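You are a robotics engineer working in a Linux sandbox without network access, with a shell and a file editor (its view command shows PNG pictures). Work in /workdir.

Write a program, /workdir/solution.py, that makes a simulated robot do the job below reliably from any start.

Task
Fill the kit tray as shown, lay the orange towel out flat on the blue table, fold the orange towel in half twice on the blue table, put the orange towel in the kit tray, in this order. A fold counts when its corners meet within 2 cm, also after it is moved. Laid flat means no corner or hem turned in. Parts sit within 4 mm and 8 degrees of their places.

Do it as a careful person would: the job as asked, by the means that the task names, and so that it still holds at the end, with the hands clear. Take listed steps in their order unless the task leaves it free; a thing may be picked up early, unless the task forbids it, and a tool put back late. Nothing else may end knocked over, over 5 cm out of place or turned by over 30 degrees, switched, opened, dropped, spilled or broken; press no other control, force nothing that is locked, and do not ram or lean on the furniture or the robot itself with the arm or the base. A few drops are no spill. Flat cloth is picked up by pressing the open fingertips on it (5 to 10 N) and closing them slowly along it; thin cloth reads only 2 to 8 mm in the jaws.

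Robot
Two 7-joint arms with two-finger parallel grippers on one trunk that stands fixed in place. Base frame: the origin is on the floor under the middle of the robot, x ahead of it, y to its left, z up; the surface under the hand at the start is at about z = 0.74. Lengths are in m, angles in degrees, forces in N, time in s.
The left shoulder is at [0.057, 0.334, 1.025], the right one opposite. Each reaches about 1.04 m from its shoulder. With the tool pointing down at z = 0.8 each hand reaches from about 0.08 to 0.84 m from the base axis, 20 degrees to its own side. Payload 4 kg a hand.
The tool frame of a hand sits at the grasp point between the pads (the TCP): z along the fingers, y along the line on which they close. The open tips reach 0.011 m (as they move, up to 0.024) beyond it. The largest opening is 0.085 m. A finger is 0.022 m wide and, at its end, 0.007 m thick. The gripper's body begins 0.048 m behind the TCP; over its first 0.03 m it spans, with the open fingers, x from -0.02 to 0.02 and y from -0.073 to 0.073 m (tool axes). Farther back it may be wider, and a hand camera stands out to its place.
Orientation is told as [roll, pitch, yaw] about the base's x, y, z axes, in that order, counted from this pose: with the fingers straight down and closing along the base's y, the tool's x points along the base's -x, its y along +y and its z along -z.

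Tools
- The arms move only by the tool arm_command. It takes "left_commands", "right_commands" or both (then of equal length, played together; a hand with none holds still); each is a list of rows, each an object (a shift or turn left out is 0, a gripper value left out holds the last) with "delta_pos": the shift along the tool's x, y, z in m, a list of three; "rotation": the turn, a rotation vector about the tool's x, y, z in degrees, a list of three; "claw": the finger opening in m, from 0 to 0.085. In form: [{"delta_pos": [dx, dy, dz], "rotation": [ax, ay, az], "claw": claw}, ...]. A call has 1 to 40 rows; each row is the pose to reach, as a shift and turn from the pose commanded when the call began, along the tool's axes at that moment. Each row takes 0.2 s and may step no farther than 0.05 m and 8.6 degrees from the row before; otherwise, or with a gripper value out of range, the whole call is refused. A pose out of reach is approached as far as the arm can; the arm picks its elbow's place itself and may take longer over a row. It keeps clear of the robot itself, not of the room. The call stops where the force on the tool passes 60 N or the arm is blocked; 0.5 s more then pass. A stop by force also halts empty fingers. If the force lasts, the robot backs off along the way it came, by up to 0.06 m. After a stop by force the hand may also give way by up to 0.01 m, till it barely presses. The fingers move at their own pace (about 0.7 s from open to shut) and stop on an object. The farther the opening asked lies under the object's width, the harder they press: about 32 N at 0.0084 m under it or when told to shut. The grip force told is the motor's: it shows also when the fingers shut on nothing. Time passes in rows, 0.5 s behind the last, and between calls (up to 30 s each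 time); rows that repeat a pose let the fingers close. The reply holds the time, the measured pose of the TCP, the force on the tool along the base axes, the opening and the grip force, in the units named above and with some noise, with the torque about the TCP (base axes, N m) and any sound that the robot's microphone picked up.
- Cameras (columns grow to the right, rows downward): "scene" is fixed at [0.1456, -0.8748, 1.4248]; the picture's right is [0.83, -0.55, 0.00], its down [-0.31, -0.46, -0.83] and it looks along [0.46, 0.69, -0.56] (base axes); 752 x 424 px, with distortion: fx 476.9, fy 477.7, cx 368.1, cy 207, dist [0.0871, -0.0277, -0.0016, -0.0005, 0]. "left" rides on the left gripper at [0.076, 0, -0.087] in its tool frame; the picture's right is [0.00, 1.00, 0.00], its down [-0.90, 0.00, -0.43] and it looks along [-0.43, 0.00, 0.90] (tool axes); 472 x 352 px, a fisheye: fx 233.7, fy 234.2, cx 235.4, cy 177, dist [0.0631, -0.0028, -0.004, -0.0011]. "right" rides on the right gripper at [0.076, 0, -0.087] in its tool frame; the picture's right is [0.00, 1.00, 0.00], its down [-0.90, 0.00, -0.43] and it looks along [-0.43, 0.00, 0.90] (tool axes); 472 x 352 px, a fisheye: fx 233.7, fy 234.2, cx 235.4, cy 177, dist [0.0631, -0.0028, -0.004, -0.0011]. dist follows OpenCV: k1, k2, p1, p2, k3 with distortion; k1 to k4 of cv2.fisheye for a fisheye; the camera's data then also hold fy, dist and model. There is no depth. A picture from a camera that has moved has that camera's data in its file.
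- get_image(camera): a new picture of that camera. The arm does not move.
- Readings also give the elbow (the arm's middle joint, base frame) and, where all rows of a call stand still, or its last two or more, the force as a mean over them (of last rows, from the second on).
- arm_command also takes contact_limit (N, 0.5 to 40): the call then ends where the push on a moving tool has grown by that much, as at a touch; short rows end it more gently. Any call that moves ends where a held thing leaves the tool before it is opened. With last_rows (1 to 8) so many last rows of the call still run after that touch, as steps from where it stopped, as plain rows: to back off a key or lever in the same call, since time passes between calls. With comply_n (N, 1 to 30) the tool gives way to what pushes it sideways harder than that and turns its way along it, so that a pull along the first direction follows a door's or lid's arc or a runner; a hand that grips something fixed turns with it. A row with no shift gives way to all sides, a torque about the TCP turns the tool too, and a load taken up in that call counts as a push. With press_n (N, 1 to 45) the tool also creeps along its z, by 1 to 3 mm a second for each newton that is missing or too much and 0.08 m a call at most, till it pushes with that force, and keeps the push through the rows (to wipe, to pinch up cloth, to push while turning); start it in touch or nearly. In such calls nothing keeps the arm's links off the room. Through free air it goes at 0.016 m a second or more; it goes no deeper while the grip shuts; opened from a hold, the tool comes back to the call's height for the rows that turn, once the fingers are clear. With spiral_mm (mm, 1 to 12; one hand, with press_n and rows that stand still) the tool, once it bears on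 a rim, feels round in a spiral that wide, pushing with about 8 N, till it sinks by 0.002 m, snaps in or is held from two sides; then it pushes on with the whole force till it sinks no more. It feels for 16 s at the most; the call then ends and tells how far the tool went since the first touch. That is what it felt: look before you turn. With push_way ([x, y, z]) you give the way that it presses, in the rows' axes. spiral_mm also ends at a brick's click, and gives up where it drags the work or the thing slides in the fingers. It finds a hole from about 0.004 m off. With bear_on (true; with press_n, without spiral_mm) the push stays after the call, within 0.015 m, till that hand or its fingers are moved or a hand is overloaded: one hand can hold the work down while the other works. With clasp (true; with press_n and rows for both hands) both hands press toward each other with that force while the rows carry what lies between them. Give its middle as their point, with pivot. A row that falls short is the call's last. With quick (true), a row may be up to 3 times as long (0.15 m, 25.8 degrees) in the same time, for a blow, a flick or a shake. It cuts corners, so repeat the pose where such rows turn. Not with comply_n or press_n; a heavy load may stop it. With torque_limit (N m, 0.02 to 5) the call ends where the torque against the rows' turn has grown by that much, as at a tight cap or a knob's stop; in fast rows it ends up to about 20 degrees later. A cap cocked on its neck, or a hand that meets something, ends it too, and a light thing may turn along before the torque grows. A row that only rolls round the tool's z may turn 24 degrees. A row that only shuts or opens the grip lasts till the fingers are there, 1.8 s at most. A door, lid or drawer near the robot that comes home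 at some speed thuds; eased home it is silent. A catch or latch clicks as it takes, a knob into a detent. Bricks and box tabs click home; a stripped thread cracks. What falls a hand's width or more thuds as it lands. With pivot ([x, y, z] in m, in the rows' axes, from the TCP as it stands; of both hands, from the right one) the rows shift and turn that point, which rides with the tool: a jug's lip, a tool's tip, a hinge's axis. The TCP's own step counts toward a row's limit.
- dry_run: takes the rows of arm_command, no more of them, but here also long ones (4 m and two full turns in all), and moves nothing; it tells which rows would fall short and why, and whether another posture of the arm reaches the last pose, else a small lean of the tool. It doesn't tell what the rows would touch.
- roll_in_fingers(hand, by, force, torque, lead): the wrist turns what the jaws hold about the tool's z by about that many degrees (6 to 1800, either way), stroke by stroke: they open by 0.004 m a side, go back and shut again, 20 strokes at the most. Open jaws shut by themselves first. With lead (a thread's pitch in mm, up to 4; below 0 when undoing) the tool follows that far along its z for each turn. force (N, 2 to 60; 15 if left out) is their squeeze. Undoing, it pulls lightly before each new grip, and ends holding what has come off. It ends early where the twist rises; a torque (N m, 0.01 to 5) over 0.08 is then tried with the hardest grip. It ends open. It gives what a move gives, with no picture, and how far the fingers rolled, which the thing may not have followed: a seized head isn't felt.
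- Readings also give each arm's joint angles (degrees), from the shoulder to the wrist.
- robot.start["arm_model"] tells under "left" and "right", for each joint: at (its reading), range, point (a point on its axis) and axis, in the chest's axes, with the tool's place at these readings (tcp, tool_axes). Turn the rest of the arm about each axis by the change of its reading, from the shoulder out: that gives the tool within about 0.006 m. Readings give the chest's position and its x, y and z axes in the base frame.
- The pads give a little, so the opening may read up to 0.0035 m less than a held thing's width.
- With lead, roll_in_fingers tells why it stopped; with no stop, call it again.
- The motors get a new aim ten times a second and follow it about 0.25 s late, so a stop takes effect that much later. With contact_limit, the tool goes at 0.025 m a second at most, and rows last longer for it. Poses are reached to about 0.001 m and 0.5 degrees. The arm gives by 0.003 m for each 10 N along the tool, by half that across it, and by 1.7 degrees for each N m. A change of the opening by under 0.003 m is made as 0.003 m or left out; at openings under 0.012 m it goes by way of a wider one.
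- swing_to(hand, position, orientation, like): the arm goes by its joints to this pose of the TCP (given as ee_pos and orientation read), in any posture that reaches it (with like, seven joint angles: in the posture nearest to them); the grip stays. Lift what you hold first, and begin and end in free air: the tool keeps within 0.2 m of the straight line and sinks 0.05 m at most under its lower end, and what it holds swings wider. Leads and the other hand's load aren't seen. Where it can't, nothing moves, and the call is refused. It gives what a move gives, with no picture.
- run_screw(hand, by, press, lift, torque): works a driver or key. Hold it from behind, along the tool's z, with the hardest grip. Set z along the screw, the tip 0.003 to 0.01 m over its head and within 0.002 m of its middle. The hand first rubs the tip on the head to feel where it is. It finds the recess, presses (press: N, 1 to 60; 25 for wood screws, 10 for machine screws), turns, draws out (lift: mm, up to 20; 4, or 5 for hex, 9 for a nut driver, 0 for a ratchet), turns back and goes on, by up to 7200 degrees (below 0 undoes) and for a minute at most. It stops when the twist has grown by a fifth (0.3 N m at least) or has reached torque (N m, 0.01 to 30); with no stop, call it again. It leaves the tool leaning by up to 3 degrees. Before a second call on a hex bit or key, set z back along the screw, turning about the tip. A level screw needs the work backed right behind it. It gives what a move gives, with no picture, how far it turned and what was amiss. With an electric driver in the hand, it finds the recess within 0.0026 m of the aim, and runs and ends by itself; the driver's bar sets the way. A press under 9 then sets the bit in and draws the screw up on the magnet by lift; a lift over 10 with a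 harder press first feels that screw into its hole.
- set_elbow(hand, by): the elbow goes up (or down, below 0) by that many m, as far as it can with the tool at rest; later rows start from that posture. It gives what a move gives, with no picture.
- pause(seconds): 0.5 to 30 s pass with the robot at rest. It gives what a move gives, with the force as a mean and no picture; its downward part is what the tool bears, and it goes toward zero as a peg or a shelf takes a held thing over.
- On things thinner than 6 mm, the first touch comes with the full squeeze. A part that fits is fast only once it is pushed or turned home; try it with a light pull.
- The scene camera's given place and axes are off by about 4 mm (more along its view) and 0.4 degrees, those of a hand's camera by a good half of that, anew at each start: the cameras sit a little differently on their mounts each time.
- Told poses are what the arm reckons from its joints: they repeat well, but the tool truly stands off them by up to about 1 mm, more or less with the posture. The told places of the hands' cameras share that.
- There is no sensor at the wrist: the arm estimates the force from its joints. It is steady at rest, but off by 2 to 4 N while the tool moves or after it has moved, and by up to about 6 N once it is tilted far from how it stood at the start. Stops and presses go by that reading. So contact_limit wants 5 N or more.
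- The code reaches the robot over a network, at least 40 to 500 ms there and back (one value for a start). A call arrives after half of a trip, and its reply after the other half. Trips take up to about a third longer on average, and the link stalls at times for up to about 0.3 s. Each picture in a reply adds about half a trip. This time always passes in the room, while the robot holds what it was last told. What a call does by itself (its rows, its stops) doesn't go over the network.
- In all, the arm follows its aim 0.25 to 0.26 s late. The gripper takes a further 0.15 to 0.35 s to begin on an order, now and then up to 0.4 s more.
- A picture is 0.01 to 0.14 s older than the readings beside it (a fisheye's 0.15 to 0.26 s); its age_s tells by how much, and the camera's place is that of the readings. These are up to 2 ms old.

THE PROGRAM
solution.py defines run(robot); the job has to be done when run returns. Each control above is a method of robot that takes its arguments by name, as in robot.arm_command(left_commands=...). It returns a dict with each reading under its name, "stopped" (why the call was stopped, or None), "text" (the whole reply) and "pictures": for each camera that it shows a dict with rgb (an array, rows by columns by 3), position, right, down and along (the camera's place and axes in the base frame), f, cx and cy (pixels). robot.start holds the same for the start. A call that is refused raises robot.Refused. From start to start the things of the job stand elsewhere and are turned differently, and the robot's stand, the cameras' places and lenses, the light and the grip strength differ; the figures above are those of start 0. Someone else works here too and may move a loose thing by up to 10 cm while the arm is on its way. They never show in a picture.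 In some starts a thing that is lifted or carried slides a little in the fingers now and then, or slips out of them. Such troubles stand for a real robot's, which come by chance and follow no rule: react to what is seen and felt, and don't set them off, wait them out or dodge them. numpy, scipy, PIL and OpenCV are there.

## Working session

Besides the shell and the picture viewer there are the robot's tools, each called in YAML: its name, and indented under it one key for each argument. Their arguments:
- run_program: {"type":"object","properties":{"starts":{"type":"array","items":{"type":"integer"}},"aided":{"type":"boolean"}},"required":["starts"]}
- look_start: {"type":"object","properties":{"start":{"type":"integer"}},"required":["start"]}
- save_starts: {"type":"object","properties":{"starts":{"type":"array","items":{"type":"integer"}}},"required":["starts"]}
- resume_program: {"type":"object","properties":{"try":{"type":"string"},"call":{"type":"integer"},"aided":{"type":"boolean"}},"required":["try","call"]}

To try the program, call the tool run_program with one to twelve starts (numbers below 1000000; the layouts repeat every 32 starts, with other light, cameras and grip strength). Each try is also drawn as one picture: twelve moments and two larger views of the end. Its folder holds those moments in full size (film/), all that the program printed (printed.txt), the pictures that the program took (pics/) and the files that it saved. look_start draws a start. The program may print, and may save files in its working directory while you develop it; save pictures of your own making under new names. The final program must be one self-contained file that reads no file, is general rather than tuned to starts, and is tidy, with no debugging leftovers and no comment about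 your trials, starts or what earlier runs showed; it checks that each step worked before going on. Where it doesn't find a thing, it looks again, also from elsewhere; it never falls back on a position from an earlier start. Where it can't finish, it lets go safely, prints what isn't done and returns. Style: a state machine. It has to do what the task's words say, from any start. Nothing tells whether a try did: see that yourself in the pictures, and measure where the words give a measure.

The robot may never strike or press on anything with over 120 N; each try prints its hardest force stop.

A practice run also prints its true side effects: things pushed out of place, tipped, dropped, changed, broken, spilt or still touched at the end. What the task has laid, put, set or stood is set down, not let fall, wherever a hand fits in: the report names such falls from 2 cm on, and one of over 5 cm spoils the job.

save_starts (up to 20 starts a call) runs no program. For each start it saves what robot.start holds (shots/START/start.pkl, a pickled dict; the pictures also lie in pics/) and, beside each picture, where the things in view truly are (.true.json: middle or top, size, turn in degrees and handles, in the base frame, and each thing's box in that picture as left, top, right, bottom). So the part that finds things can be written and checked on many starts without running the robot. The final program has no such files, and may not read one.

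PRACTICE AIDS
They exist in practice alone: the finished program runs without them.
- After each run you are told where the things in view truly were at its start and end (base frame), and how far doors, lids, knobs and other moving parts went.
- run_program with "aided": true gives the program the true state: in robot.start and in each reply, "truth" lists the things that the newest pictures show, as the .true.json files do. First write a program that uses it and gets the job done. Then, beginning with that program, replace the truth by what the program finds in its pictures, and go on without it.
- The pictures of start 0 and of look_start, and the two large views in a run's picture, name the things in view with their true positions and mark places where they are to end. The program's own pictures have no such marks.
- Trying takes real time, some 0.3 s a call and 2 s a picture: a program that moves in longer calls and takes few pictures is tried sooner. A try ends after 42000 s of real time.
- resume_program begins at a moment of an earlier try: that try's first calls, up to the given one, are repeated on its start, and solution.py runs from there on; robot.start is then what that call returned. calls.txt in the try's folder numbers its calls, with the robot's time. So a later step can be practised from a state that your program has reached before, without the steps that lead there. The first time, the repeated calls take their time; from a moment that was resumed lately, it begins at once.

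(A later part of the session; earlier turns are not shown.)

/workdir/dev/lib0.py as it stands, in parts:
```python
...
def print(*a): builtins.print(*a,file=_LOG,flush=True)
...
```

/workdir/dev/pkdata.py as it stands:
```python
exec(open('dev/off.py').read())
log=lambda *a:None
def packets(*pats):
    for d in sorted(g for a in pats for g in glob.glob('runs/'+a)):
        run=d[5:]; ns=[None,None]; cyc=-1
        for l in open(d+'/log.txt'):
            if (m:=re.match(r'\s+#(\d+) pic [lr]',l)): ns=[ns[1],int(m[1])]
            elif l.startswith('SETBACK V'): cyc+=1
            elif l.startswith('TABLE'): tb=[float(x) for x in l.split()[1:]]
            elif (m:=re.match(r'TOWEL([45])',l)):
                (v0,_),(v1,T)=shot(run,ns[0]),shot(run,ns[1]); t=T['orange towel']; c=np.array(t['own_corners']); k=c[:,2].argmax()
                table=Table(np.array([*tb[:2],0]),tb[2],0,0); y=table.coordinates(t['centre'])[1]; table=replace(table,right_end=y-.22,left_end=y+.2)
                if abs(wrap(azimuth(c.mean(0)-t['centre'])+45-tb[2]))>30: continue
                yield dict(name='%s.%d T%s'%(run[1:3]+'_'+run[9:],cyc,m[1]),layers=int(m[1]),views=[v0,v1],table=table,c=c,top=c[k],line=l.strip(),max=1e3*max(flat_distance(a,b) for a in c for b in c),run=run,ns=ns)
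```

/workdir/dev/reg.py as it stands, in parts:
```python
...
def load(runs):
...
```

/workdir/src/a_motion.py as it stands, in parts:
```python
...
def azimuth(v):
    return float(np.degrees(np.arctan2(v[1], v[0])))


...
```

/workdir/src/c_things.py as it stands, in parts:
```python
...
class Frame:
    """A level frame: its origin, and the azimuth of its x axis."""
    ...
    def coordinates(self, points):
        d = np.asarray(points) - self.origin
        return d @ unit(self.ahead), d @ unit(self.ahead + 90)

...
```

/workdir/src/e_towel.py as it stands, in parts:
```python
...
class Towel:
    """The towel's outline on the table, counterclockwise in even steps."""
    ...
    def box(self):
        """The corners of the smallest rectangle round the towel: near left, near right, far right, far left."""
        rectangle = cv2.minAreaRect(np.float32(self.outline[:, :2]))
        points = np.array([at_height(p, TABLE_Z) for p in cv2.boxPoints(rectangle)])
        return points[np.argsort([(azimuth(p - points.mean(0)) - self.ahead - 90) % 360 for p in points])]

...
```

```bash
cd /workdir && cat > dev/hem.py <<'EOF'
exec(open('dev/pkdata.py').read())
rows=[]
for p in packets('073_*','077_*','086_*','089_*','091_*'):
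    if p['layers']!=5: continue
    try: tw=Towel(p['table'],p['table'].ahead,p['views'],5)
    except Exception as e: continue
    F=Frame(tw.box[2],azimuth(tw.box[0]-tw.box[1])-90); x,y=F.coordinates(tw.outline); cx,cy=F.coordinates(p['c'])
    L=[np.ptp(y[(x<-a)&(x>-a-.02)]) for a in (.005,.04,.08,.12,.15)]; W=[np.ptp(x[(y>a)&(y<a+.02)]) for a in (.015,.08,.15)]
    rows.append((p['name'],1e3*np.array([*L,*W,*tw.size]),1e3*np.ptp(cy),1e3*np.ptp(cx),p['max']))
for r in sorted(rows,key=lambda r:r[1][0]): print(r[0],r[1].round().astype(int),'y %.0f x %.0f MAX %.0f'%r[2:])
EOF
python3 dev/hem.py
```

```text
77_173.0 T5 [172 178 180 177 178 175 174 189 181 189] y 16 x 14 MAX 21
77_173.0 T5 [172 175 179 179 175 178 173 182 180 182] y 14 x 6 MAX 15
73_160.0 T5 [174 176 177 177 175 182 177 184 181 184] y 10 x 10 MAX 11
91_223.0 T5 [174 179 181 180 173 175 171 175 182 176] y 16 x 2 MAX 16
77_174.0 T5 [175 177 179 177 172 174 174 179 180 179] y 14 x 2 MAX 14
77_170.0 T5 [175 184 187 184 171 157 169 176 187 176] y 14 x 10 MAX 17
89_206.0 T5 [175 182 183 179 174 170 171 177 184 177] y 16 x 7 MAX 16
73_159.0 T5 [176 186 188 184 177 170 167 176 188 176] y 16 x 8 MAX 17
89_200.0 T5 [176 179 183 181 179 181 175 183 184 184] y 15 x 4 MAX 15
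91_227.0 T5 [177 179 185 182 178 177 174 180 185 181] y 14 x 5 MAX 14
73_161.0 T5 [177 183 186 183 178 170 170 178 186 178] y 15 x 3 MAX 15
89_198.0 T5 [177 182 185 183 180 178 177 184 185 184] y 8 x 6 MAX 10
73_166.0 T5 [178 180 183 182 177 178 177 182 183 182] y 14 x 4 MAX 15
91_225.0 T5 [178 181 183 182 180 168 178 188 184 188] y 12 x 8 MAX 13
89_204.0 T5 [178 187 190 186 180 175 170 179 190 180] y 15 x 4 MAX 15
73_165.0 T5 [178 180 184 182 177 177 176 180 185 180] y 16 x 8 MAX 16
89_195.0 T5 [179 181 183 182 178 178 175 183 185 183] y 10 x 1 MAX 10
77_177.0 T5 [179 184 187 184 179 169 178 183 187 183] y 9 x 8 MAX 10
77_171.0 T5 [179 181 184 181 177 176 175 183 185 183] y 13 x 2 MAX 13
89_203.0 T5 [179 180 184 182 178 180 176 183 187 183] y 17 x 2 MAX 17
89_196.0 T5 [179 182 185 177 171 169 176 183 185 183] y 14 x 11 MAX 14
77_178.0 T5 [179 185 188 186 178 174 172 181 188 181] y 13 x 6 MAX 13
77_175.0 T5 [179 181 185 183 179 182 178 183 188 183] y 15 x 3 MAX 15
91_224.0 T5 [179 186 189 185 182 174 172 180 189 180] y 13 x 5 MAX 13
73_168.0 T5 [180 187 190 187 182 175 173 182 190 183] y 12 x 8 MAX 14
91_219.0 T5 [180 182 186 184 179 177 174 178 186 179] y 16 x 4 MAX 16
73_163.0 T5 [180 183 186 184 179 182 176 183 189 184] y 14 x 3 MAX 14
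89_205.0 T5 [180 187 190 191 187 180 179 185 191 185] y 12 x 8 MAX 12
86_182.0 T5 [180 182 182 180 173 178 180 181 183 181] y 14 x 8 MAX 17
91_218.0 T5 [180 183 188 187 182 183 177 183 189 183] y 15 x 11 MAX 16
77_181.0 T5 [181 186 188 185 181 179 177 183 188 183] y 12 x 5 MAX 12
91_229.0 T5 [181 181 183 182 177 181 175 182 187 182] y 17 x 3 MAX 17
86_188.0 T5 [181 186 189 187 181 180 177 183 189 183] y 14 x 6 MAX 14
77_179.0 T5 [181 183 188 188 181 175 173 181 188 181] y 11 x 30 MAX 31
77_180.0 T5 [182 186 189 188 181 174 171 181 190 181] y 18 x 3 MAX 18
73_169.0 T5 [182 187 190 188 184 177 176 184 191 185] y 13 x 3 MAX 13
73_167.0 T5 [182 187 191 189 184 180 176 184 191 184] y 12 x 4 MAX 12
86_187.0 T5 [182 178 177 175 173 185 180 185 183 185] y 18 x 10 MAX 19
86_192.0 T5 [183 183 184 182 179 181 176 182 185 182] y 18 x 5 MAX 18
91_230.0 T5 [183 187 190 188 182 177 175 184 191 184] y 16 x 4 MAX 16
86_192.0 T5 [183 183 183 181 179 183 176 178 184 186] y 12 x 6 MAX 12
86_183.0 T5 [183 186 188 186 180 179 174 179 189 179] y 17 x 4 MAX 17
91_221.0 T5 [183 189 190 187 177 174 173 178 190 178] y 20 x 3 MAX 20
77_172.0 T5 [183 189 193 191 185 176 172 182 193 183] y 12 x 6 MAX 13
86_184.0 T5 [184 188 190 186 180 177 174 180 190 180] y 21 x 6 MAX 21
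86_189.0 T5 [184 188 189 187 182 179 177 183 190 183] y 15 x 7 MAX 15
91_228.0 T5 [184 188 193 190 183 180 177 184 193 184] y 14 x 9 MAX 15
86_190.0 T5 [184 187 188 185 180 180 175 183 189 183] y 15 x 4 MAX 15
77_176.0 T5 [184 187 191 182 177 166 175 180 192 181] y 20 x 17 MAX 25
73_866.0 T5 [185 191 194 192 185 169 178 184 194 185] y 10 x 7 MAX 11
86_185.0 T5 [185 190 192 188 181 179 176 180 192 180] y 21 x 4 MAX 21
89_202.0 T5 [185 189 192 189 183 179 175 184 192 184] y 17 x 3 MAX 17
86_192.0 T5 [185 189 190 185 179 178 174 181 191 181] y 18 x 2 MAX 18
89_197.0 T5 [186 188 188 185 178 179 176 180 192 181] y 17 x 16 MAX 17
91_220.0 T5 [186 192 193 188 180 180 177 184 194 184] y 22 x 4 MAX 22
86_186.0 T5 [186 191 191 186 181 176 173 177 193 177] y 24 x 6 MAX 24
86_193.0 T5 [187 190 190 188 182 180 175 182 192 182] y 19 x 4 MAX 19
86_191.0 T5 [187 191 193 187 180 177 172 180 194 180] y 23 x 4 MAX 24
89_197.0 T5 [188 190 190 190 185 181 179 180 196 181] y 14 x 6 MAX 14
89_201.0 T5 [188 190 193 187 179 177 174 179 195 180] y 18 x 3 MAX 18
73_834.0 T5 [189 187 186 178 173 175 179 181 190 182] y 17 x 16 MAX 22
73_164.0 T5 [190 192 194 190 182 169 180 184 195 184] y 18 x 6 MAX 19
89_199.0 T5 [192 192 195 190 182 178 174 180 198 180] y 24 x 7 MAX 25
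```

```bash
cd /workdir && cat > dev/hem2.py <<'EOF'
exec(open('dev/pkdata.py').read())
rows=[]
for p in packets('055_*','062_*','073_*','077_*','086_*','089_*','091_*'):
    if p['layers']!=5: continue
    try: tw=Towel(p['table'],p['table'].ahead,p['views'],5)
    except Exception as e: continue
    F=Frame(tw.box[2],azimuth(tw.box[0]-tw.box[1])-90); x,y=F.coordinates(tw.outline)
    o=np.array([[0,0]]+[list(map(float,t.split())) for t in re.findall(r'\(([^)]*)\)',p['line'])])+1e3*np.array(F.coordinates(p['top']))
    ys=[y[(x<-a)&(x>-a-.02)] for a in (.005,.04,.08,.12,.15)]; xs=[x[(y>a)&(y<a+.02)] for a in (.015,.08,.15)]
    rows.append(dict(name=p['name'],o=o,lo=[1e3*v.min() for v in ys],hi=[1e3*v.max() for v in ys],far=[1e3*v.max() for v in xs],near=[1e3*v.min() for v in xs],mx=p['max']))
pickle.dump(rows,open('/tmp/hem.pkl','wb'))
EOF
python3 dev/hem2.py 2>&1 | tail -3; python3 - <<'EOF'
import pickle,numpy as np,itertools
R=pickle.load(open('/tmp/hem.pkl','rb')); print(len(R))
f={**{'lo%d'%i:[r['lo'][i] for r in R] for i in range(5)},**{'hi%d'%i:[r['hi'][i] for r in R] for i in range(5)},**{'far%d'%i:[r['far'][i] for r in R] for i in range(3)},**{'near%d'%i:[r['near'][i] for r in R] for i in range(3)},'tx':[r['o'][0,0] for r in R],'ty':[r['o'][0,1] for r in R]}
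y=np.array([np.linalg.norm(r['o'][3]-r['o'][:3],axis=1).max() for r in R]); print(y.std())
for n in (1,2,3,4,5):
    res=[]
    for c in itertools.combinations(f,n):
        A=np.c_[np.ones(len(R)),np.array([f[k] for k in c]).T]; b=np.linalg.lstsq(A,y,rcond=None)[0]; res.append(((y-A@b).std().round(2),c,b.round(2)))
    print(sorted(res,key=lambda r:r[0])[:2])
EOF
```

```text
85
4.511688953429174
[(np.float64(3.72), ('hi1',), array([-103.37,    0.63])), (np.float64(3.82), ('hi2',), array([-96.64,   0.59]))]
[(np.float64(3.52), ('hi2', 'hi4'), array([-58.16,   1.27,  -0.89])), (np.float64(3.53), ('hi1', 'hi4'), array([-72.56,   1.02,  -0.56]))]
[(np.float64(3.35), ('hi0', 'near2', 'ty'), array([-10.04,   0.7 ,   0.53,  -0.41])), (np.float64(3.36), ('lo3', 'hi2', 'hi4'), array([-49.74,   0.81,   1.25,  -0.93]))]
[(np.float64(3.2), ('lo0', 'hi2', 'hi4', 'far0'), array([-60.32,  -0.69,   1.31,  -0.91,  -0.45])), (np.float64(3.24), ('lo3', 'hi2', 'hi4', 'ty'), array([-43.5 ,   0.78,   1.22,  -0.9 ,  -0.25]))]
[(np.float64(3.1), ('lo0', 'lo3', 'hi2', 'hi4', 'far0'), array([-52.8 ,  -0.58,   0.64,   1.3 ,  -0.95,  -0.44])), (np.float64(3.15), ('lo0', 'lo2', 'hi2', 'hi4', 'far0'), array([-55.69,  -0.65,   3.04,   1.31,  -0.93,  -0.49]))]
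```

```bash
cd /workdir && ls && wc -l src/*.py
```

```text
__pycache__
build.sh
dev
final.py
old
pics
runs
shots
solution.py
src
start0
view
   258 src/a_motion.py
   117 src/b_view.py
   370 src/c_things.py
   282 src/d_plan.py
   274 src/e_towel.py
   691 src/f_job.py
    68 src/z_debug.py
    44 src/z_trial.py
  2104 total
```

```bash
cd /workdir && cat src/f_job.py | head -520
```

```text
# ---------------------------------------------------------------- looking and travelling

TRAVEL_Z = 0.91
THINNEST_CLOTH, DOUBLED_CLOTH = 0.0012, 0.0062  # what one layer and two read at least in the jaws
# Ways to look at a spot, in order of preference: the hand's tilt and the slant of the line of sight.
FROM_ABOVE = ((12, 0), (22, 10), (32, 20), (42, 30), (55, 42), (0, -12), (-10, -22))
OBLIQUELY = ((-5, -27), (35, 30), (45, 38), (10, -12), (55, 45))


class Robot(Arms):
    """The arms with their cameras."""

    def __init__(self, robot):
        super().__init__(robot)
        self.mount_error = {}

    def view(self, hand):
        picture = self.robot.get_image(camera=hand)["pictures"][hand]
        view = View(picture, self.pose(hand), np.clip(self.width(hand), 0, OPEN))
        return view.remounted(self.mount_error.get(hand, np.zeros(6)))

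    @staticmethod
    def viewpoint(hand, target, height, turn=0.0, ways=FROM_ABOVE):
        """A pose for looking at the target, turned as nearly as can be by that much from the arm's line."""
        for easing, (tilt, slant) in itertools.product((1, 0.7, 0.4, 0), ways):
            head = azimuth(target - SHOULDER[hand]) + easing * turn
            camera = target + height * (UP - np.tan(np.radians(slant)) * unit(head))
            pose = Pose.of_camera(camera, head, tilt)
            if in_reach(hand, pose):
                return pose
        raise Setback(f"the {hand} hand cannot look there")

    @staticmethod
    def rest_pose(hand):
        bearing = 55 * SIDE[hand]
        return Pose(at_height(SHOULDER[hand] + 0.54 * unit(bearing), 1.04), bearing, 15)

    def route(self, hand, goal, lowest=TRAVEL_Z):
        """A way over the tops of the things on the table that keeps the wrist away from the shoulder."""
        ends = self.pose(hand).raised_to(lowest), goal.raised_to(lowest)
        closest = min(0.54, *(flat_distance(pose.p, SHOULDER[hand]) for pose in ends))
        knots = [[*pose.p - SHOULDER[hand], wrist_turn(hand, pose), pose.tilt, pose.roll] for pose in ends]
        poses = []
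        for x, y, z, turn, tilt, roll in np.linspace(*knots, 5):
            bearing, stretch = azimuth((x, y)), max(np.hypot(x, y), closest)
            poses.append(Pose(SHOULDER[hand] + stretch * unit(bearing) + z * UP, bearing + turn, tilt, roll))
        return [*(within_reach(hand, pose) for pose in poses), goal]

    def travel(self, goals, claw=None):
        self.move({hand: self.route(hand, goal) for hand, goal in goals.items()}, claw=claw)
        if any(self.is_bent_back(hand) for hand in goals):
            raise Setback("an elbow has swung behind its shoulder")

    def rest(self, *hands):
        """Parks hands out to their own sides, in the plain posture."""
        routes = {hand: self.route(hand, self.rest_pose(hand)) for hand in hands
                  if flat_distance(self.pose(hand).p, self.rest_pose(hand).p) > 0.02}
        stopped = routes and self.follow(routes, claw=OPEN)
        for hand in hands:
            if stopped or self.is_twisted(hand):
                self.unwind(hand, self.rest_pose(hand))

    def make_way_for(self, hand):
        self.rest(*(other for other in HANDS if other != hand))

    def look(self, poses):
        """Pictures from the given pose of each hand."""
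        self.travel(poses, claw=OPEN)
        for hand, pose in poses.items():
            if self.is_twisted(hand) and pose.p[2] > TRAVEL_Z + 0.12:
                self.unwind(hand, pose)
        self.stay(poses, [None])
        return [self.view(hand) for hand in poses]

    def look_round(self, hand, target, height, turns, ways=FROM_ABOVE):
        self.make_way_for(hand)
        return [self.look({hand: self.viewpoint(hand, target, height, turn, ways)})[0] for turn in turns]

    def lower_until_touch(self, hand, depth, step=0.003):
        self.follow({hand: [self.pose(hand).shifted(-depth * UP)]}, step=step, contact_limit=7)

    def rise(self, hand):
        self.follow({hand: [within_reach(hand, self.pose(hand).raised_to(TRAVEL_Z))]}, step=0.02)

    def slide_cloth(self, start, end, turn):
        """Presses the open fingertips on the cloth, and takes it along over the table."""
        hand = nearer_hand(start)
        head = azimuth(start - SHOULDER[hand]) - turn / 2
        self.make_way_for(hand)
        self.travel({hand: reaching(hand, at_height(start, TABLE_Z + 0.05), head)}, claw=0.08)
        self.lower_until_touch(hand, 0.07, step=0.005)
        here = self.pose(hand)
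        there = replace(here.shifted(at_height(end - start, 0.0)), head=here.head + turn)
        self.follow({hand: [here, there]}, step=0.006, press_n=4.5)
        self.rise(hand)

    def pinch(self, pinches, press, least_width=THINNEST_CLOTH):
        """Presses the open fingertips on the cloth and closes them slowly along it."""
        hands = [pinch.hand for pinch in pinches]
        opening, closed = pinches[0].opening, pinches[0].closed
        if not all(pinch.pose for pinch in pinches):
            raise Setback("the towel lies out of reach")
        self.travel({pinch.hand: pinch.pose.shifted(0.025 * UP) for pinch in pinches}, claw=opening)
        self.follow({pinch.hand: [pinch.pose.shifted(0.003 * UP)] for pinch in pinches}, step=0.005, contact_limit=12)
        self.stay(hands, [None] * 4, press_n=press)
        for _ in range(3):
            self.work_one_finger({pinch.hand: pinch.inward for pinch in pinches}, opening, closed, press_n=press)
            if not self.reading["stopped"]:
                break
            opening = min(opening, max(self.width(hand) for hand in hands))
        log("GRIP", [self.width(hand) for hand in hands])
        if min(self.width(hand) for hand in hands) < least_width:
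            self.release_cloth({pinch.hand: pinch.inward + 180 for pinch in pinches}, 0.04, -0.004)
            raise Setback("the fingers missed a layer of the towel")

    def hands_with_cloth(self):
        return [hand for hand in HANDS if THINNEST_CLOTH < self.width(hand) < 0.03]

    def carry_cloth(self, paths, step=0.03):
        self.move(paths, step=step)
        if not set(paths) <= set(self.hands_with_cloth()):
            raise Setback("the towel has slipped out")

    def release_cloth(self, outward, sweep, sink=0.0):
        """Opens each hand toward its azimuth, and strokes the cloth out that way with the other finger."""
        self.work_one_finger({hand: way + 180 for hand, way in outward.items()}, 0.004, 0.05)
        ends = {hand: reaching(hand, self.pose(hand).tips() + sweep * unit(way) - sink * UP, self.pose(hand).head)
                for hand, way in outward.items()}
        self.move({hand: [end, end.shifted(0.04 * UP)] for hand, end in ends.items()}, step=0.01)


# ---------------------------------------------------------------- the job

HANGING = 0.365
# Depth on the table and height of the fingertips. The low hem is dragged first, so that it trails.
LAYING_BACK = ((0.3, HANGING), (0.42, HANGING), (0.42, 0.315), (0.32, 0.28), (0.16, 0.265), (0.22, HANGING),
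               *[(0.42, HANGING)] * 3, (0.42, 0.315), (0.32, 0.285), (0.19, 0.17), (0.09, 0.05), (0.05, 0.01))
LAYING_FORTH = ((0.2, HANGING), (-0.05, HANGING), (-0.05, 0.27), (0.1, 0.25), (0.22, 0.15), (0.31, 0.05), (0.355, 0.01))
# Place along the table and height of the fingertips.
TRAILING_PATH = (0.1, 0.45), (0.25, 0.48), (0.25, 0.42), (0.13, 0.37), (-0.17, 0.07), (-0.25, 0.02)
# Distance short of the far hem, height of the fingertips and the left hand's turn.
FIRST_FOLD = (0.2, 0.18, -100), (0.14, 0.15, -80), (0.08, 0.1, -65), (0.04, 0.05, -52), (0.024, 0.018, -45)
# Distance short of the right edge and height of the fingertips.
SECOND_FOLD = (0.28, 0.045), (0.23, 0.1), (0.17, 0.118), (0.11, 0.1), (0.072, 0.06), (0.058, 0.028)
# The fingertips outward and left of their last place, and their height. The push back squares the layers.
STOWING_PATH = ((-0.005, 0.26, 0.05), (-0.005, 0.19, 0.085), (-0.005, 0.12, 0.085), (-0.005, 0.0, 0.075),
                (0.007, -0.032, 0.029), (-0.003, 0.01, 0.029))
STOWING_TURN = 63
HEAP_FOLLOWS = 0.9  # the share of the hand's turn that a crumpled towel makes under the fingertips
# The first fold is laid a little to the right, as the second one pushes its inner layers out.
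FOLD_SKEW = 0.0, -0.0055, 0.8
HALF_HAND_GAP = 0.145
FROM_CREASE = 0.097, 0.098  # where the second fold is taken up and laid down
CORNER_TOLERANCE = 0.02
FARTHEST_POCKET = 0.85
TRIES_PER_STEP = 40


class Job:
    """A state machine: each state is a method that returns the next state."""

    def __init__(self, robot):
        self.robot = Robot(robot)
        self.refusal = robot.Refused
        self.checkpoint = self.get_bearings  # the state to go on from after a setback
        self.tries = 0  # spent on the present step
        self.table = self.tray = self.bench = self.towel = self.transfer = self.held = self.doubted = None
        self.loose = {}  # the parts outside their pockets, as last seen
        self.filled, self.failed_poses = [], []
        self.by_near_hem, self.area_before, self.stalls = True, 0.0, 0  # of the last tries at spreading the towel
        self.tray_home = None  # the tray as it stood before it was drawn nearer
        self.towel_spot = None  # where the last move should have left the towel

    def run(self):
        state = self.get_bearings
        while state:
            log("STATE", state.__name__)
            try:
                state = state()
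            except (Setback, self.refusal) as trouble:
                log("SETBACK", trouble)
                print(f"Setback in {state.__name__}: {trouble}")
                self.tries += 1
                state = None if state == self.give_up else self.recover
            if state and self.tries > TRIES_PER_STEP:
                state = self.give_up

    @property
    def variation(self):
        """A small shift that makes each new look a different one."""
        return -0.06 * np.sin(2.0 * self.tries)

    def put_held_part_aside(self):
        robot, grasp = self.robot, self.held
        self.held = None
        if robot.width(grasp.hand) > grasp.span - 0.008:
            here = robot.pose(grasp.hand)
            terrain = self.terrain(without=grasp.part.kind)
            spots = nearest(terrain.free_spots(0.05), here.p, 30)
            if transfer := plan_set_down(grasp, here.tilt, spots, terrain):
                path = carry_path(grasp, here, transfer.place, terrain, clearance=0.025)
                robot.follow({grasp.hand: path + [transfer.place.shifted(0.025 * UP)]})
            robot.lower_until_touch(grasp.hand, 0.16, step=0.005)
        robot.stay([grasp.hand], [grasp.span + POCKET_PLAY, None])

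    def put_towel_down(self):
        robot, self.area_before = self.robot, 0.0
        if hands := robot.hands_with_cloth():
            poses = {hand: robot.pose(hand) for hand in hands}
            robot.follow({hand: [pose.shifted((TABLE_Z + 2 * LAYER - pose.tips()[2]) * UP)]
                          for hand, pose in poses.items()}, step=0.005, contact_limit=7)
            robot.stay(hands, [0.05])

    def clear_hands(self):
        """Sets down what is held, and parks the hands."""
        if self.held:
            self.put_held_part_aside()
        elif not self.wanted:
            self.put_towel_down()
        for hand in HANDS:
            self.robot.rise(hand)
        self.robot.rest(*HANDS)

    def recover(self):
        """Clears the hands and looks again."""
        if self.transfer:
            self.failed_poses += [self.transfer.grasp.pose, self.transfer.place]
            self.transfer = None
        if not self.wanted and any(self.robot.pose(hand).p[2] > TRAVEL_Z for hand in self.robot.hands_with_cloth()):
            return self.trail_towel
        self.clear_hands()
        return self.checkpoint

    def give_up(self):
        steps = [f"put the {kind.name} into its pocket" for kind in KIT if kind not in self.filled]
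        reached = {self.check_first_fold: 1, self.check_second_fold: 1, self.check_stowed: 2}.get(self.checkpoint, 0)
        steps += ["lay the towel out flat", "fold the towel twice", "put the towel into the tray"][reached:]
        print("Not done: " + "; ".join(steps) + ".")
        self.clear_hands()

    def finish(self):
        self.clear_hands()
        print("Done: the tray is filled, and the towel lies folded in it.")

    def get_bearings(self):
        """Finds the table and the tray, and calibrates the camera that will work there."""
        robot = self.robot
        poses = {hand: Pose(np.array([0.55 + self.variation, 0.32 * SIDE[hand], 1.1]), 0, 20) for hand in HANDS}
        for hand in HANDS:
            robot.unwind(hand, poses[hand])
        views = robot.look(poses)
        self.table = find_table(views)
        self.tray = find_tray(self.table, views)
        if not self.tray:
            raise Setback("the tray is not in sight")
        hand = nearer_hand(self.tray.origin)
        views = robot.look_round(hand, at_height(self.tray.origin, Tray.INSERT_Z), 0.23, (-80, 0, 80))
        robot.mount_error[hand] = calibrate(self.tray, views)
        self.see_tray([view.remounted(robot.mount_error[hand]) for view in views])
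        return self.survey

    # ------------------------------------------------------------ filling the tray

    @property
    def wanted(self):
        """The next part on the card."""
        return next((kind for kind in KIT if kind not in self.filled), None)

    def terrain(self, without=None):
        parts = [seated(kind, self.tray) for kind in self.filled]
        parts += [part for kind, part in self.loose.items() if kind is not without]
        return Terrain(self.table, self.tray, parts, [self.towel.outline] if self.wanted else [], self.failed_poses)

    def see_tray(self, views):
        """Follows the tray, which is light and shifts. Returns whether it was seen."""
        tray, share = max((fit_tray(self.tray, view) for view in views), key=lambda fit: fit[1])
        tray = tray if share > 0.45 else find_tray(self.table, views)
        self.tray = tray or self.tray
        check_tray(self, share)
        return tray is not None

    def survey(self):
        """Looks over the whole table."""
        robot, table = self.robot, self.table
        self.checkpoint, shift = self.survey, self.variation
        targets = {"left": table.point(0.22 + shift, table.left_end - 0.18 + shift),
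                   "right": self.tray.point(-0.1 + shift, 0.0)}
        views = robot.look({hand: robot.viewpoint(hand, targets[hand], 0.44) for hand in HANDS})
        farther_in = targets["left"] - 0.27 * unit(table.ahead + 90)
        views += robot.look({"left": robot.viewpoint("left", farther_in, 0.44, turn=20)})
        self.see_tray(views)
        self.towel = Towel(table, table.ahead, views, layers=1)
        seen = {kind: part for kind in KIT
                if kind not in self.filled and (part := find_part(kind, views, table, self.tray))}
        self.loose.update(seen)
        check_part(self, seen, "survey")
        return self.choose_move if self.wanted in seen else self.search_tray

    def search_tray(self):
        """Looks into the tray at a slant, as a dark cap does not show against its floor."""
        spot = self.tray.point(-0.12 + self.variation, 0.0)
        views = self.robot.look_round(nearer_hand(spot), spot, 0.28, (-45, 45), OBLIQUELY)
        part = find_part(self.wanted, views, self.table, self.tray)
        if not part:
            raise Setback(f"the {self.wanted.name} is not in sight")
        self.loose[self.wanted] = part
        return self.choose_move

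    def choose_move(self):
        """Looks closely at the next part, and ticks it off or plans its next move."""
        kind, rough = self.wanted, self.loose[self.wanted].middle
        views = self.robot.look_round(nearer_hand(rough), at_height(rough, 0.77), 0.25, (-45, 45), OBLIQUELY)
        part = find_part(kind, views, self.table, self.tray)
        if not part:
            raise Setback(f"the {kind.name} is not where it was")
        self.loose[kind] = part
        check_part(self, part, "close" + " SEATED" * part.is_seated)
        if part.is_seated:
            self.filled.append(self.loose.pop(kind).kind)
            self.tries, self.transfer, self.failed_poses = 0, None, []
            return self.survey if self.wanted else self.put_tray_back if self.tray_home else self.inspect_towel
        self.tries += 1
        pockets = [self.tray.pocket(kind) for kind in KIT]
        if max(flat_distance(pocket, SHOULDER[nearer_hand(pocket)]) for pocket in pockets) > FARTHEST_POCKET:
            return self.draw_tray_nearer
        self.transfer = plan_transfer(part, self.tray, self.terrain(without=kind))
        if not self.transfer:
            return self.nudge_part
        log("PLAN", self.transfer.grasp.hand, self.transfer.grasp.pose, self.transfer.place, self.transfer.cost, self.transfer.into_pocket)
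        return self.pick_part

    def look_at_tray(self):
        target = self.tray.point(-0.08, self.variation)
        if not self.see_tray(self.robot.look_round(nearer_hand(self.tray.origin), target, 0.3, (0,))):
            raise Setback("the tray is not in sight")

    def slide_tray(self, goal):
        """Takes the tray by its left wall, and slides it over the table."""
        robot, hand = self.robot, nearer_hand(goal.origin)
        start, end = (reaching(hand, tray.point(-0.16, Tray.HALF_WIDTH - Tray.WALL / 2, TABLE_Z + 0.015), tray.ahead)
                      for tray in (self.tray, goal))
        robot.make_way_for(hand)
        robot.travel({hand: start.shifted(0.04 * UP)}, claw=0.03)
        robot.move({hand: [start]}, step=0.005, contact_limit=10)
        robot.stay([hand], [0.012, 0.002, None])
        self.tray = goal
        robot.follow({hand: [end]}, step=0.005, contact_limit=15)
        robot.stay([hand], [0.03, None])
        robot.rise(hand)

    def draw_tray_nearer(self):
        self.tray_home = self.tray_home or self.tray
        nearer = unit(azimuth(SHOULDER[nearer_hand(self.tray.origin)] - self.tray.bed_middle))
        self.slide_tray(replace(self.tray, origin=self.tray.origin + 0.08 * nearer))
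        self.look_at_tray()
        return self.choose_move

    def put_tray_back(self):
        self.checkpoint = self.put_tray_back
        self.look_at_tray()
        if np.linalg.norm(self.tray.bed_corners() - self.tray_home.bed_corners(), axis=1).max() < 0.02:
            return self.inspect_towel
        self.tries += 1
        self.slide_tray(self.tray_home)
        return self.put_tray_back

    def nudge_part(self):
        robot, kind = self.robot, self.wanted
        nudge = plan_nudge(self.loose[kind], self.terrain(without=kind))
        if not nudge:
            raise Setback(f"no hand gets at the {kind.name}")
        hand, start = nudge.grasp.hand, nudge.grasp.pose
        robot.make_way_for(hand)
        robot.travel({hand: start.shifted(0.012 * UP)}, claw=NUDGE_OPENING)
        robot.lower_until_touch(hand, 0.03)
        stroke = [robot.pose(hand).shifted(nudge.place.p - start.p)] * 3
        robot.follow({hand: stroke}, step=0.002, press_n=6, push_way=(-UP @ start.axes).tolist())
        return self.choose_move

    def look_again(self, hand, part):
        """The part as it shows from just above. If it does not, it has to be found twice at the same place."""
        self.robot.stay([hand], [None])
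        match = Match(part.kind, self.robot.view(hand), self.tray)
        seen = refine(part, [match], step=0.002)
        check_part(self, seen, "again q%.2f" % match.quality(seen))
        if match.quality(seen) > 0.1 and flat_distance(seen.middle, part.middle) < 0.012:
            return seen
        if self.doubted and flat_distance(self.doubted.middle, part.middle) < 0.005:
            return part
        self.doubted = part
        raise Setback(f"the {part.kind.name} seems to have moved")

    def pick_part(self):
        robot, grasp = self.robot, self.transfer.grasp
        hand, kind = grasp.hand, self.wanted
        robot.make_way_for(hand)
        lift = UP * (grasp.part.points[:, 2].max() + 0.04 - grasp.pose.p[2])
        robot.travel({hand: grasp.pose.shifted(lift)}, claw=grasp.span + 0.03)
        part = self.look_again(hand, grasp.part)
        turn = Rotation.from_matrix(part.axes @ grasp.part.axes.T)
        pose = Pose(part.middle + turn.apply(grasp.pose.p - grasp.part.middle),
                    grasp.pose.head + turn.as_rotvec(degrees=True)[2], grasp.pose.tilt)
        robot.move({hand: [pose.shifted(lift - 0.008 * UP)] * 2}, claw=grasp.opening)
        robot.move({hand: [pose]}, step=0.01, contact_limit=12)
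        pose = robot.pose(hand)
        centring = pose.axes[:, 1] * ((pose.p - part.middle) @ pose.axes[:, 1])
        self.held = Grasp(hand, pose, part.moved(*centring))
        robot.stay([hand], [grasp.span + 0.004, grasp.span - 0.010, None])
        if not grasp.is_held_at(robot.width(hand)):
            raise Setback(f"the fingers did not close on the {kind.name}")
        return self.carry_part

    def check_hold(self):
        if not self.held.is_held_at(self.robot.width(self.held.hand)):
            raise Setback(f"the {self.wanted.name} has slipped out")

    def carry_part(self):
        robot, grasp, place = self.robot, self.held, self.transfer.place
        path = carry_path(grasp, grasp.pose, place, self.terrain(without=self.wanted))
        log("CARRY", len(path), np.round([p.p[2] - grasp.pose.p[2] for p in path[::3]], 3))
        robot.move({grasp.hand: path}, step=0.025)
        self.check_hold()
        return self.insert_part if self.transfer.into_pocket else self.set_part_down

    def let_part_go(self):
        """Opens the fingers as far as the neighbours allow, and draws them up."""
        self.check_hold()
        robot, grasp, terrain = self.robot, self.held, self.terrain(without=self.wanted)
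        pose = robot.pose(grasp.hand)
        roomy = (play for play in (0.02, 0.012, 0.007)
                 if terrain.overlap(pose.p + hand_points(grasp.span + play) @ pose.axes.T, 0.002) < 0.003)
        robot.stay([grasp.hand], [grasp.span + next(roomy, POCKET_PLAY), None])
        self.loose[self.wanted], self.held = grasp.carried_to(pose), None
        robot.move({grasp.hand: [robot.pose(grasp.hand).raised_to(TRAVEL_Z)]}, step=0.025)

    def set_part_down(self):
        hand = self.held.hand
        self.robot.move({hand: [self.transfer.place.shifted(0.013 * UP)]}, step=0.015)
        self.robot.lower_until_touch(hand, 0.025)
        self.let_part_go()
        return self.choose_move

    def insert_part(self):
        """Lowers the part into its pocket, feeling round for it if it lands on the rim."""
        robot, grasp, kind = self.robot, self.held, self.wanted
        hand, before = grasp.hand, self.tray
        depth = Tray.INSERT_Z - Tray.SEAT_Z
        robot.stay([hand], [None])
        self.see_tray([robot.view(hand)])
        check_part(self, grasp.carried_to(robot.pose(hand)), "held")
        if flat_distance(before.pocket(kind), self.tray.pocket(kind)) > 0.015:
            raise Setback("the tray has moved")
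        planned = self.transfer.place
        place = grasp.setting_on(self.tray.pocket(kind), planned.head + self.tray.ahead - before.ahead, planned.tilt)

        def left_to_go():
            log("DEPTH %.1f" % (1e3 * (robot.pose(hand).p[2] - place.p[2])))
            return robot.pose(hand).p[2] - place.p[2]

        above = place.shifted((depth + 0.015) * UP)
        robot.move({hand: [above.raised_to(robot.pose(hand).p[2]), above]}, step=0.015)
        robot.follow({hand: [above.shifted(-0.003 * UP), place.shifted(-0.006 * UP)]}, step=0.003, contact_limit=7)
        self.check_hold()
        if abs(left_to_go() - depth) < 0.007:
            robot.stay([hand], [None, None], press_n=10, spiral_mm=6, push_way=(-UP @ place.axes).tolist())
        if left_to_go() > depth - 0.007:
            raise Setback(f"the {kind.name} does not go into its pocket")
        self.let_part_go()
        return self.choose_move

    # ------------------------------------------------------------ the towel

    def see_towel(self, target, height, layers):
        views = self.robot.look_round(nearer_hand(self.tray.origin), target, height, (10, -45))
        self.towel = Towel(self.table, self.bench.ahead, views, layers)
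        self.towel_spot = self.towel.box.mean(0)
        check_towel(self, layers)
        return views

    def look_over_bench(self):
        self.see_tray(self.see_towel(self.bench.point(0.19, self.variation / 2), 0.45, layers=1))

    def inspect_towel(self):
        self.checkpoint, self.bench = self.inspect_towel, Bench.for_both_arms(self.table, self.tray)
        self.look_over_bench()
        return self.fold_once if self.towel.is_flat else self.pick_towel_up

    def take_one_layer(self, pinches):
        robot = self.robot
        self.tries += 1
        robot.pinch(pinches, press=7 if pinches[0].slope else 5)
        self.checkpoint = self.inspect_towel
        again = [pinch.on_top() for pinch in pinches if pinch.slope and robot.width(pinch.hand) > DOUBLED_CLOTH]
        if again and all(pinch.pose and abs(pinch.pose.tilt) < 20 for pinch in again):
            robot.release_cloth({pinch.hand: pinch.inward + 180 for pinch in again}, 0.0)
            robot.pinch(again, press=5)
        robot.carry_cloth({pinch.hand: [robot.pose(pinch.hand).shifted(0.08 * UP)] for pinch in pinches})

    def turn_to_the_front(self, hem):
        """Slides the towel round till this hem is the near one."""
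        bench, middle = self.bench, self.towel.outline.mean(0)
        own = Frame(middle, bench.ahead + hem.turn)
        depth, across = own.coordinates(self.towel.outline)[0].max(), own.coordinates(hem.last.point)[1]
        self.robot.slide_cloth(middle, bench.point(0.39 - depth, -0.195 - across), -hem.turn / HEAP_FOLLOWS)
        self.look_over_bench()

    def choose_hem(self, sides):
        """The likeliest hem that both hands get at. On a sideways bench the towel may have to be turned for that."""
        for may_turn in (self.bench.is_sideways, self.bench.is_sideways, False):
            terrain, hems = self.terrain(), find_hems(self.towel, self.bench, sides)
            handy = next((hem for hem in hems if hem.is_handy(terrain)), None)
            if not (hems and may_turn) or (handy and handy.doubt < hems[0].doubt + 2):
                return handy
            self.turn_to_the_front(hems[0])
            sides = (True,)

    def pick_towel_up(self):
        """Takes the towel by the ends of a hem; where that has not helped, by the opposite hem, then by one corner."""
        gain = (self.towel.area - self.area_before) / (TOWEL_SIDE ** 2 - self.area_before)
```

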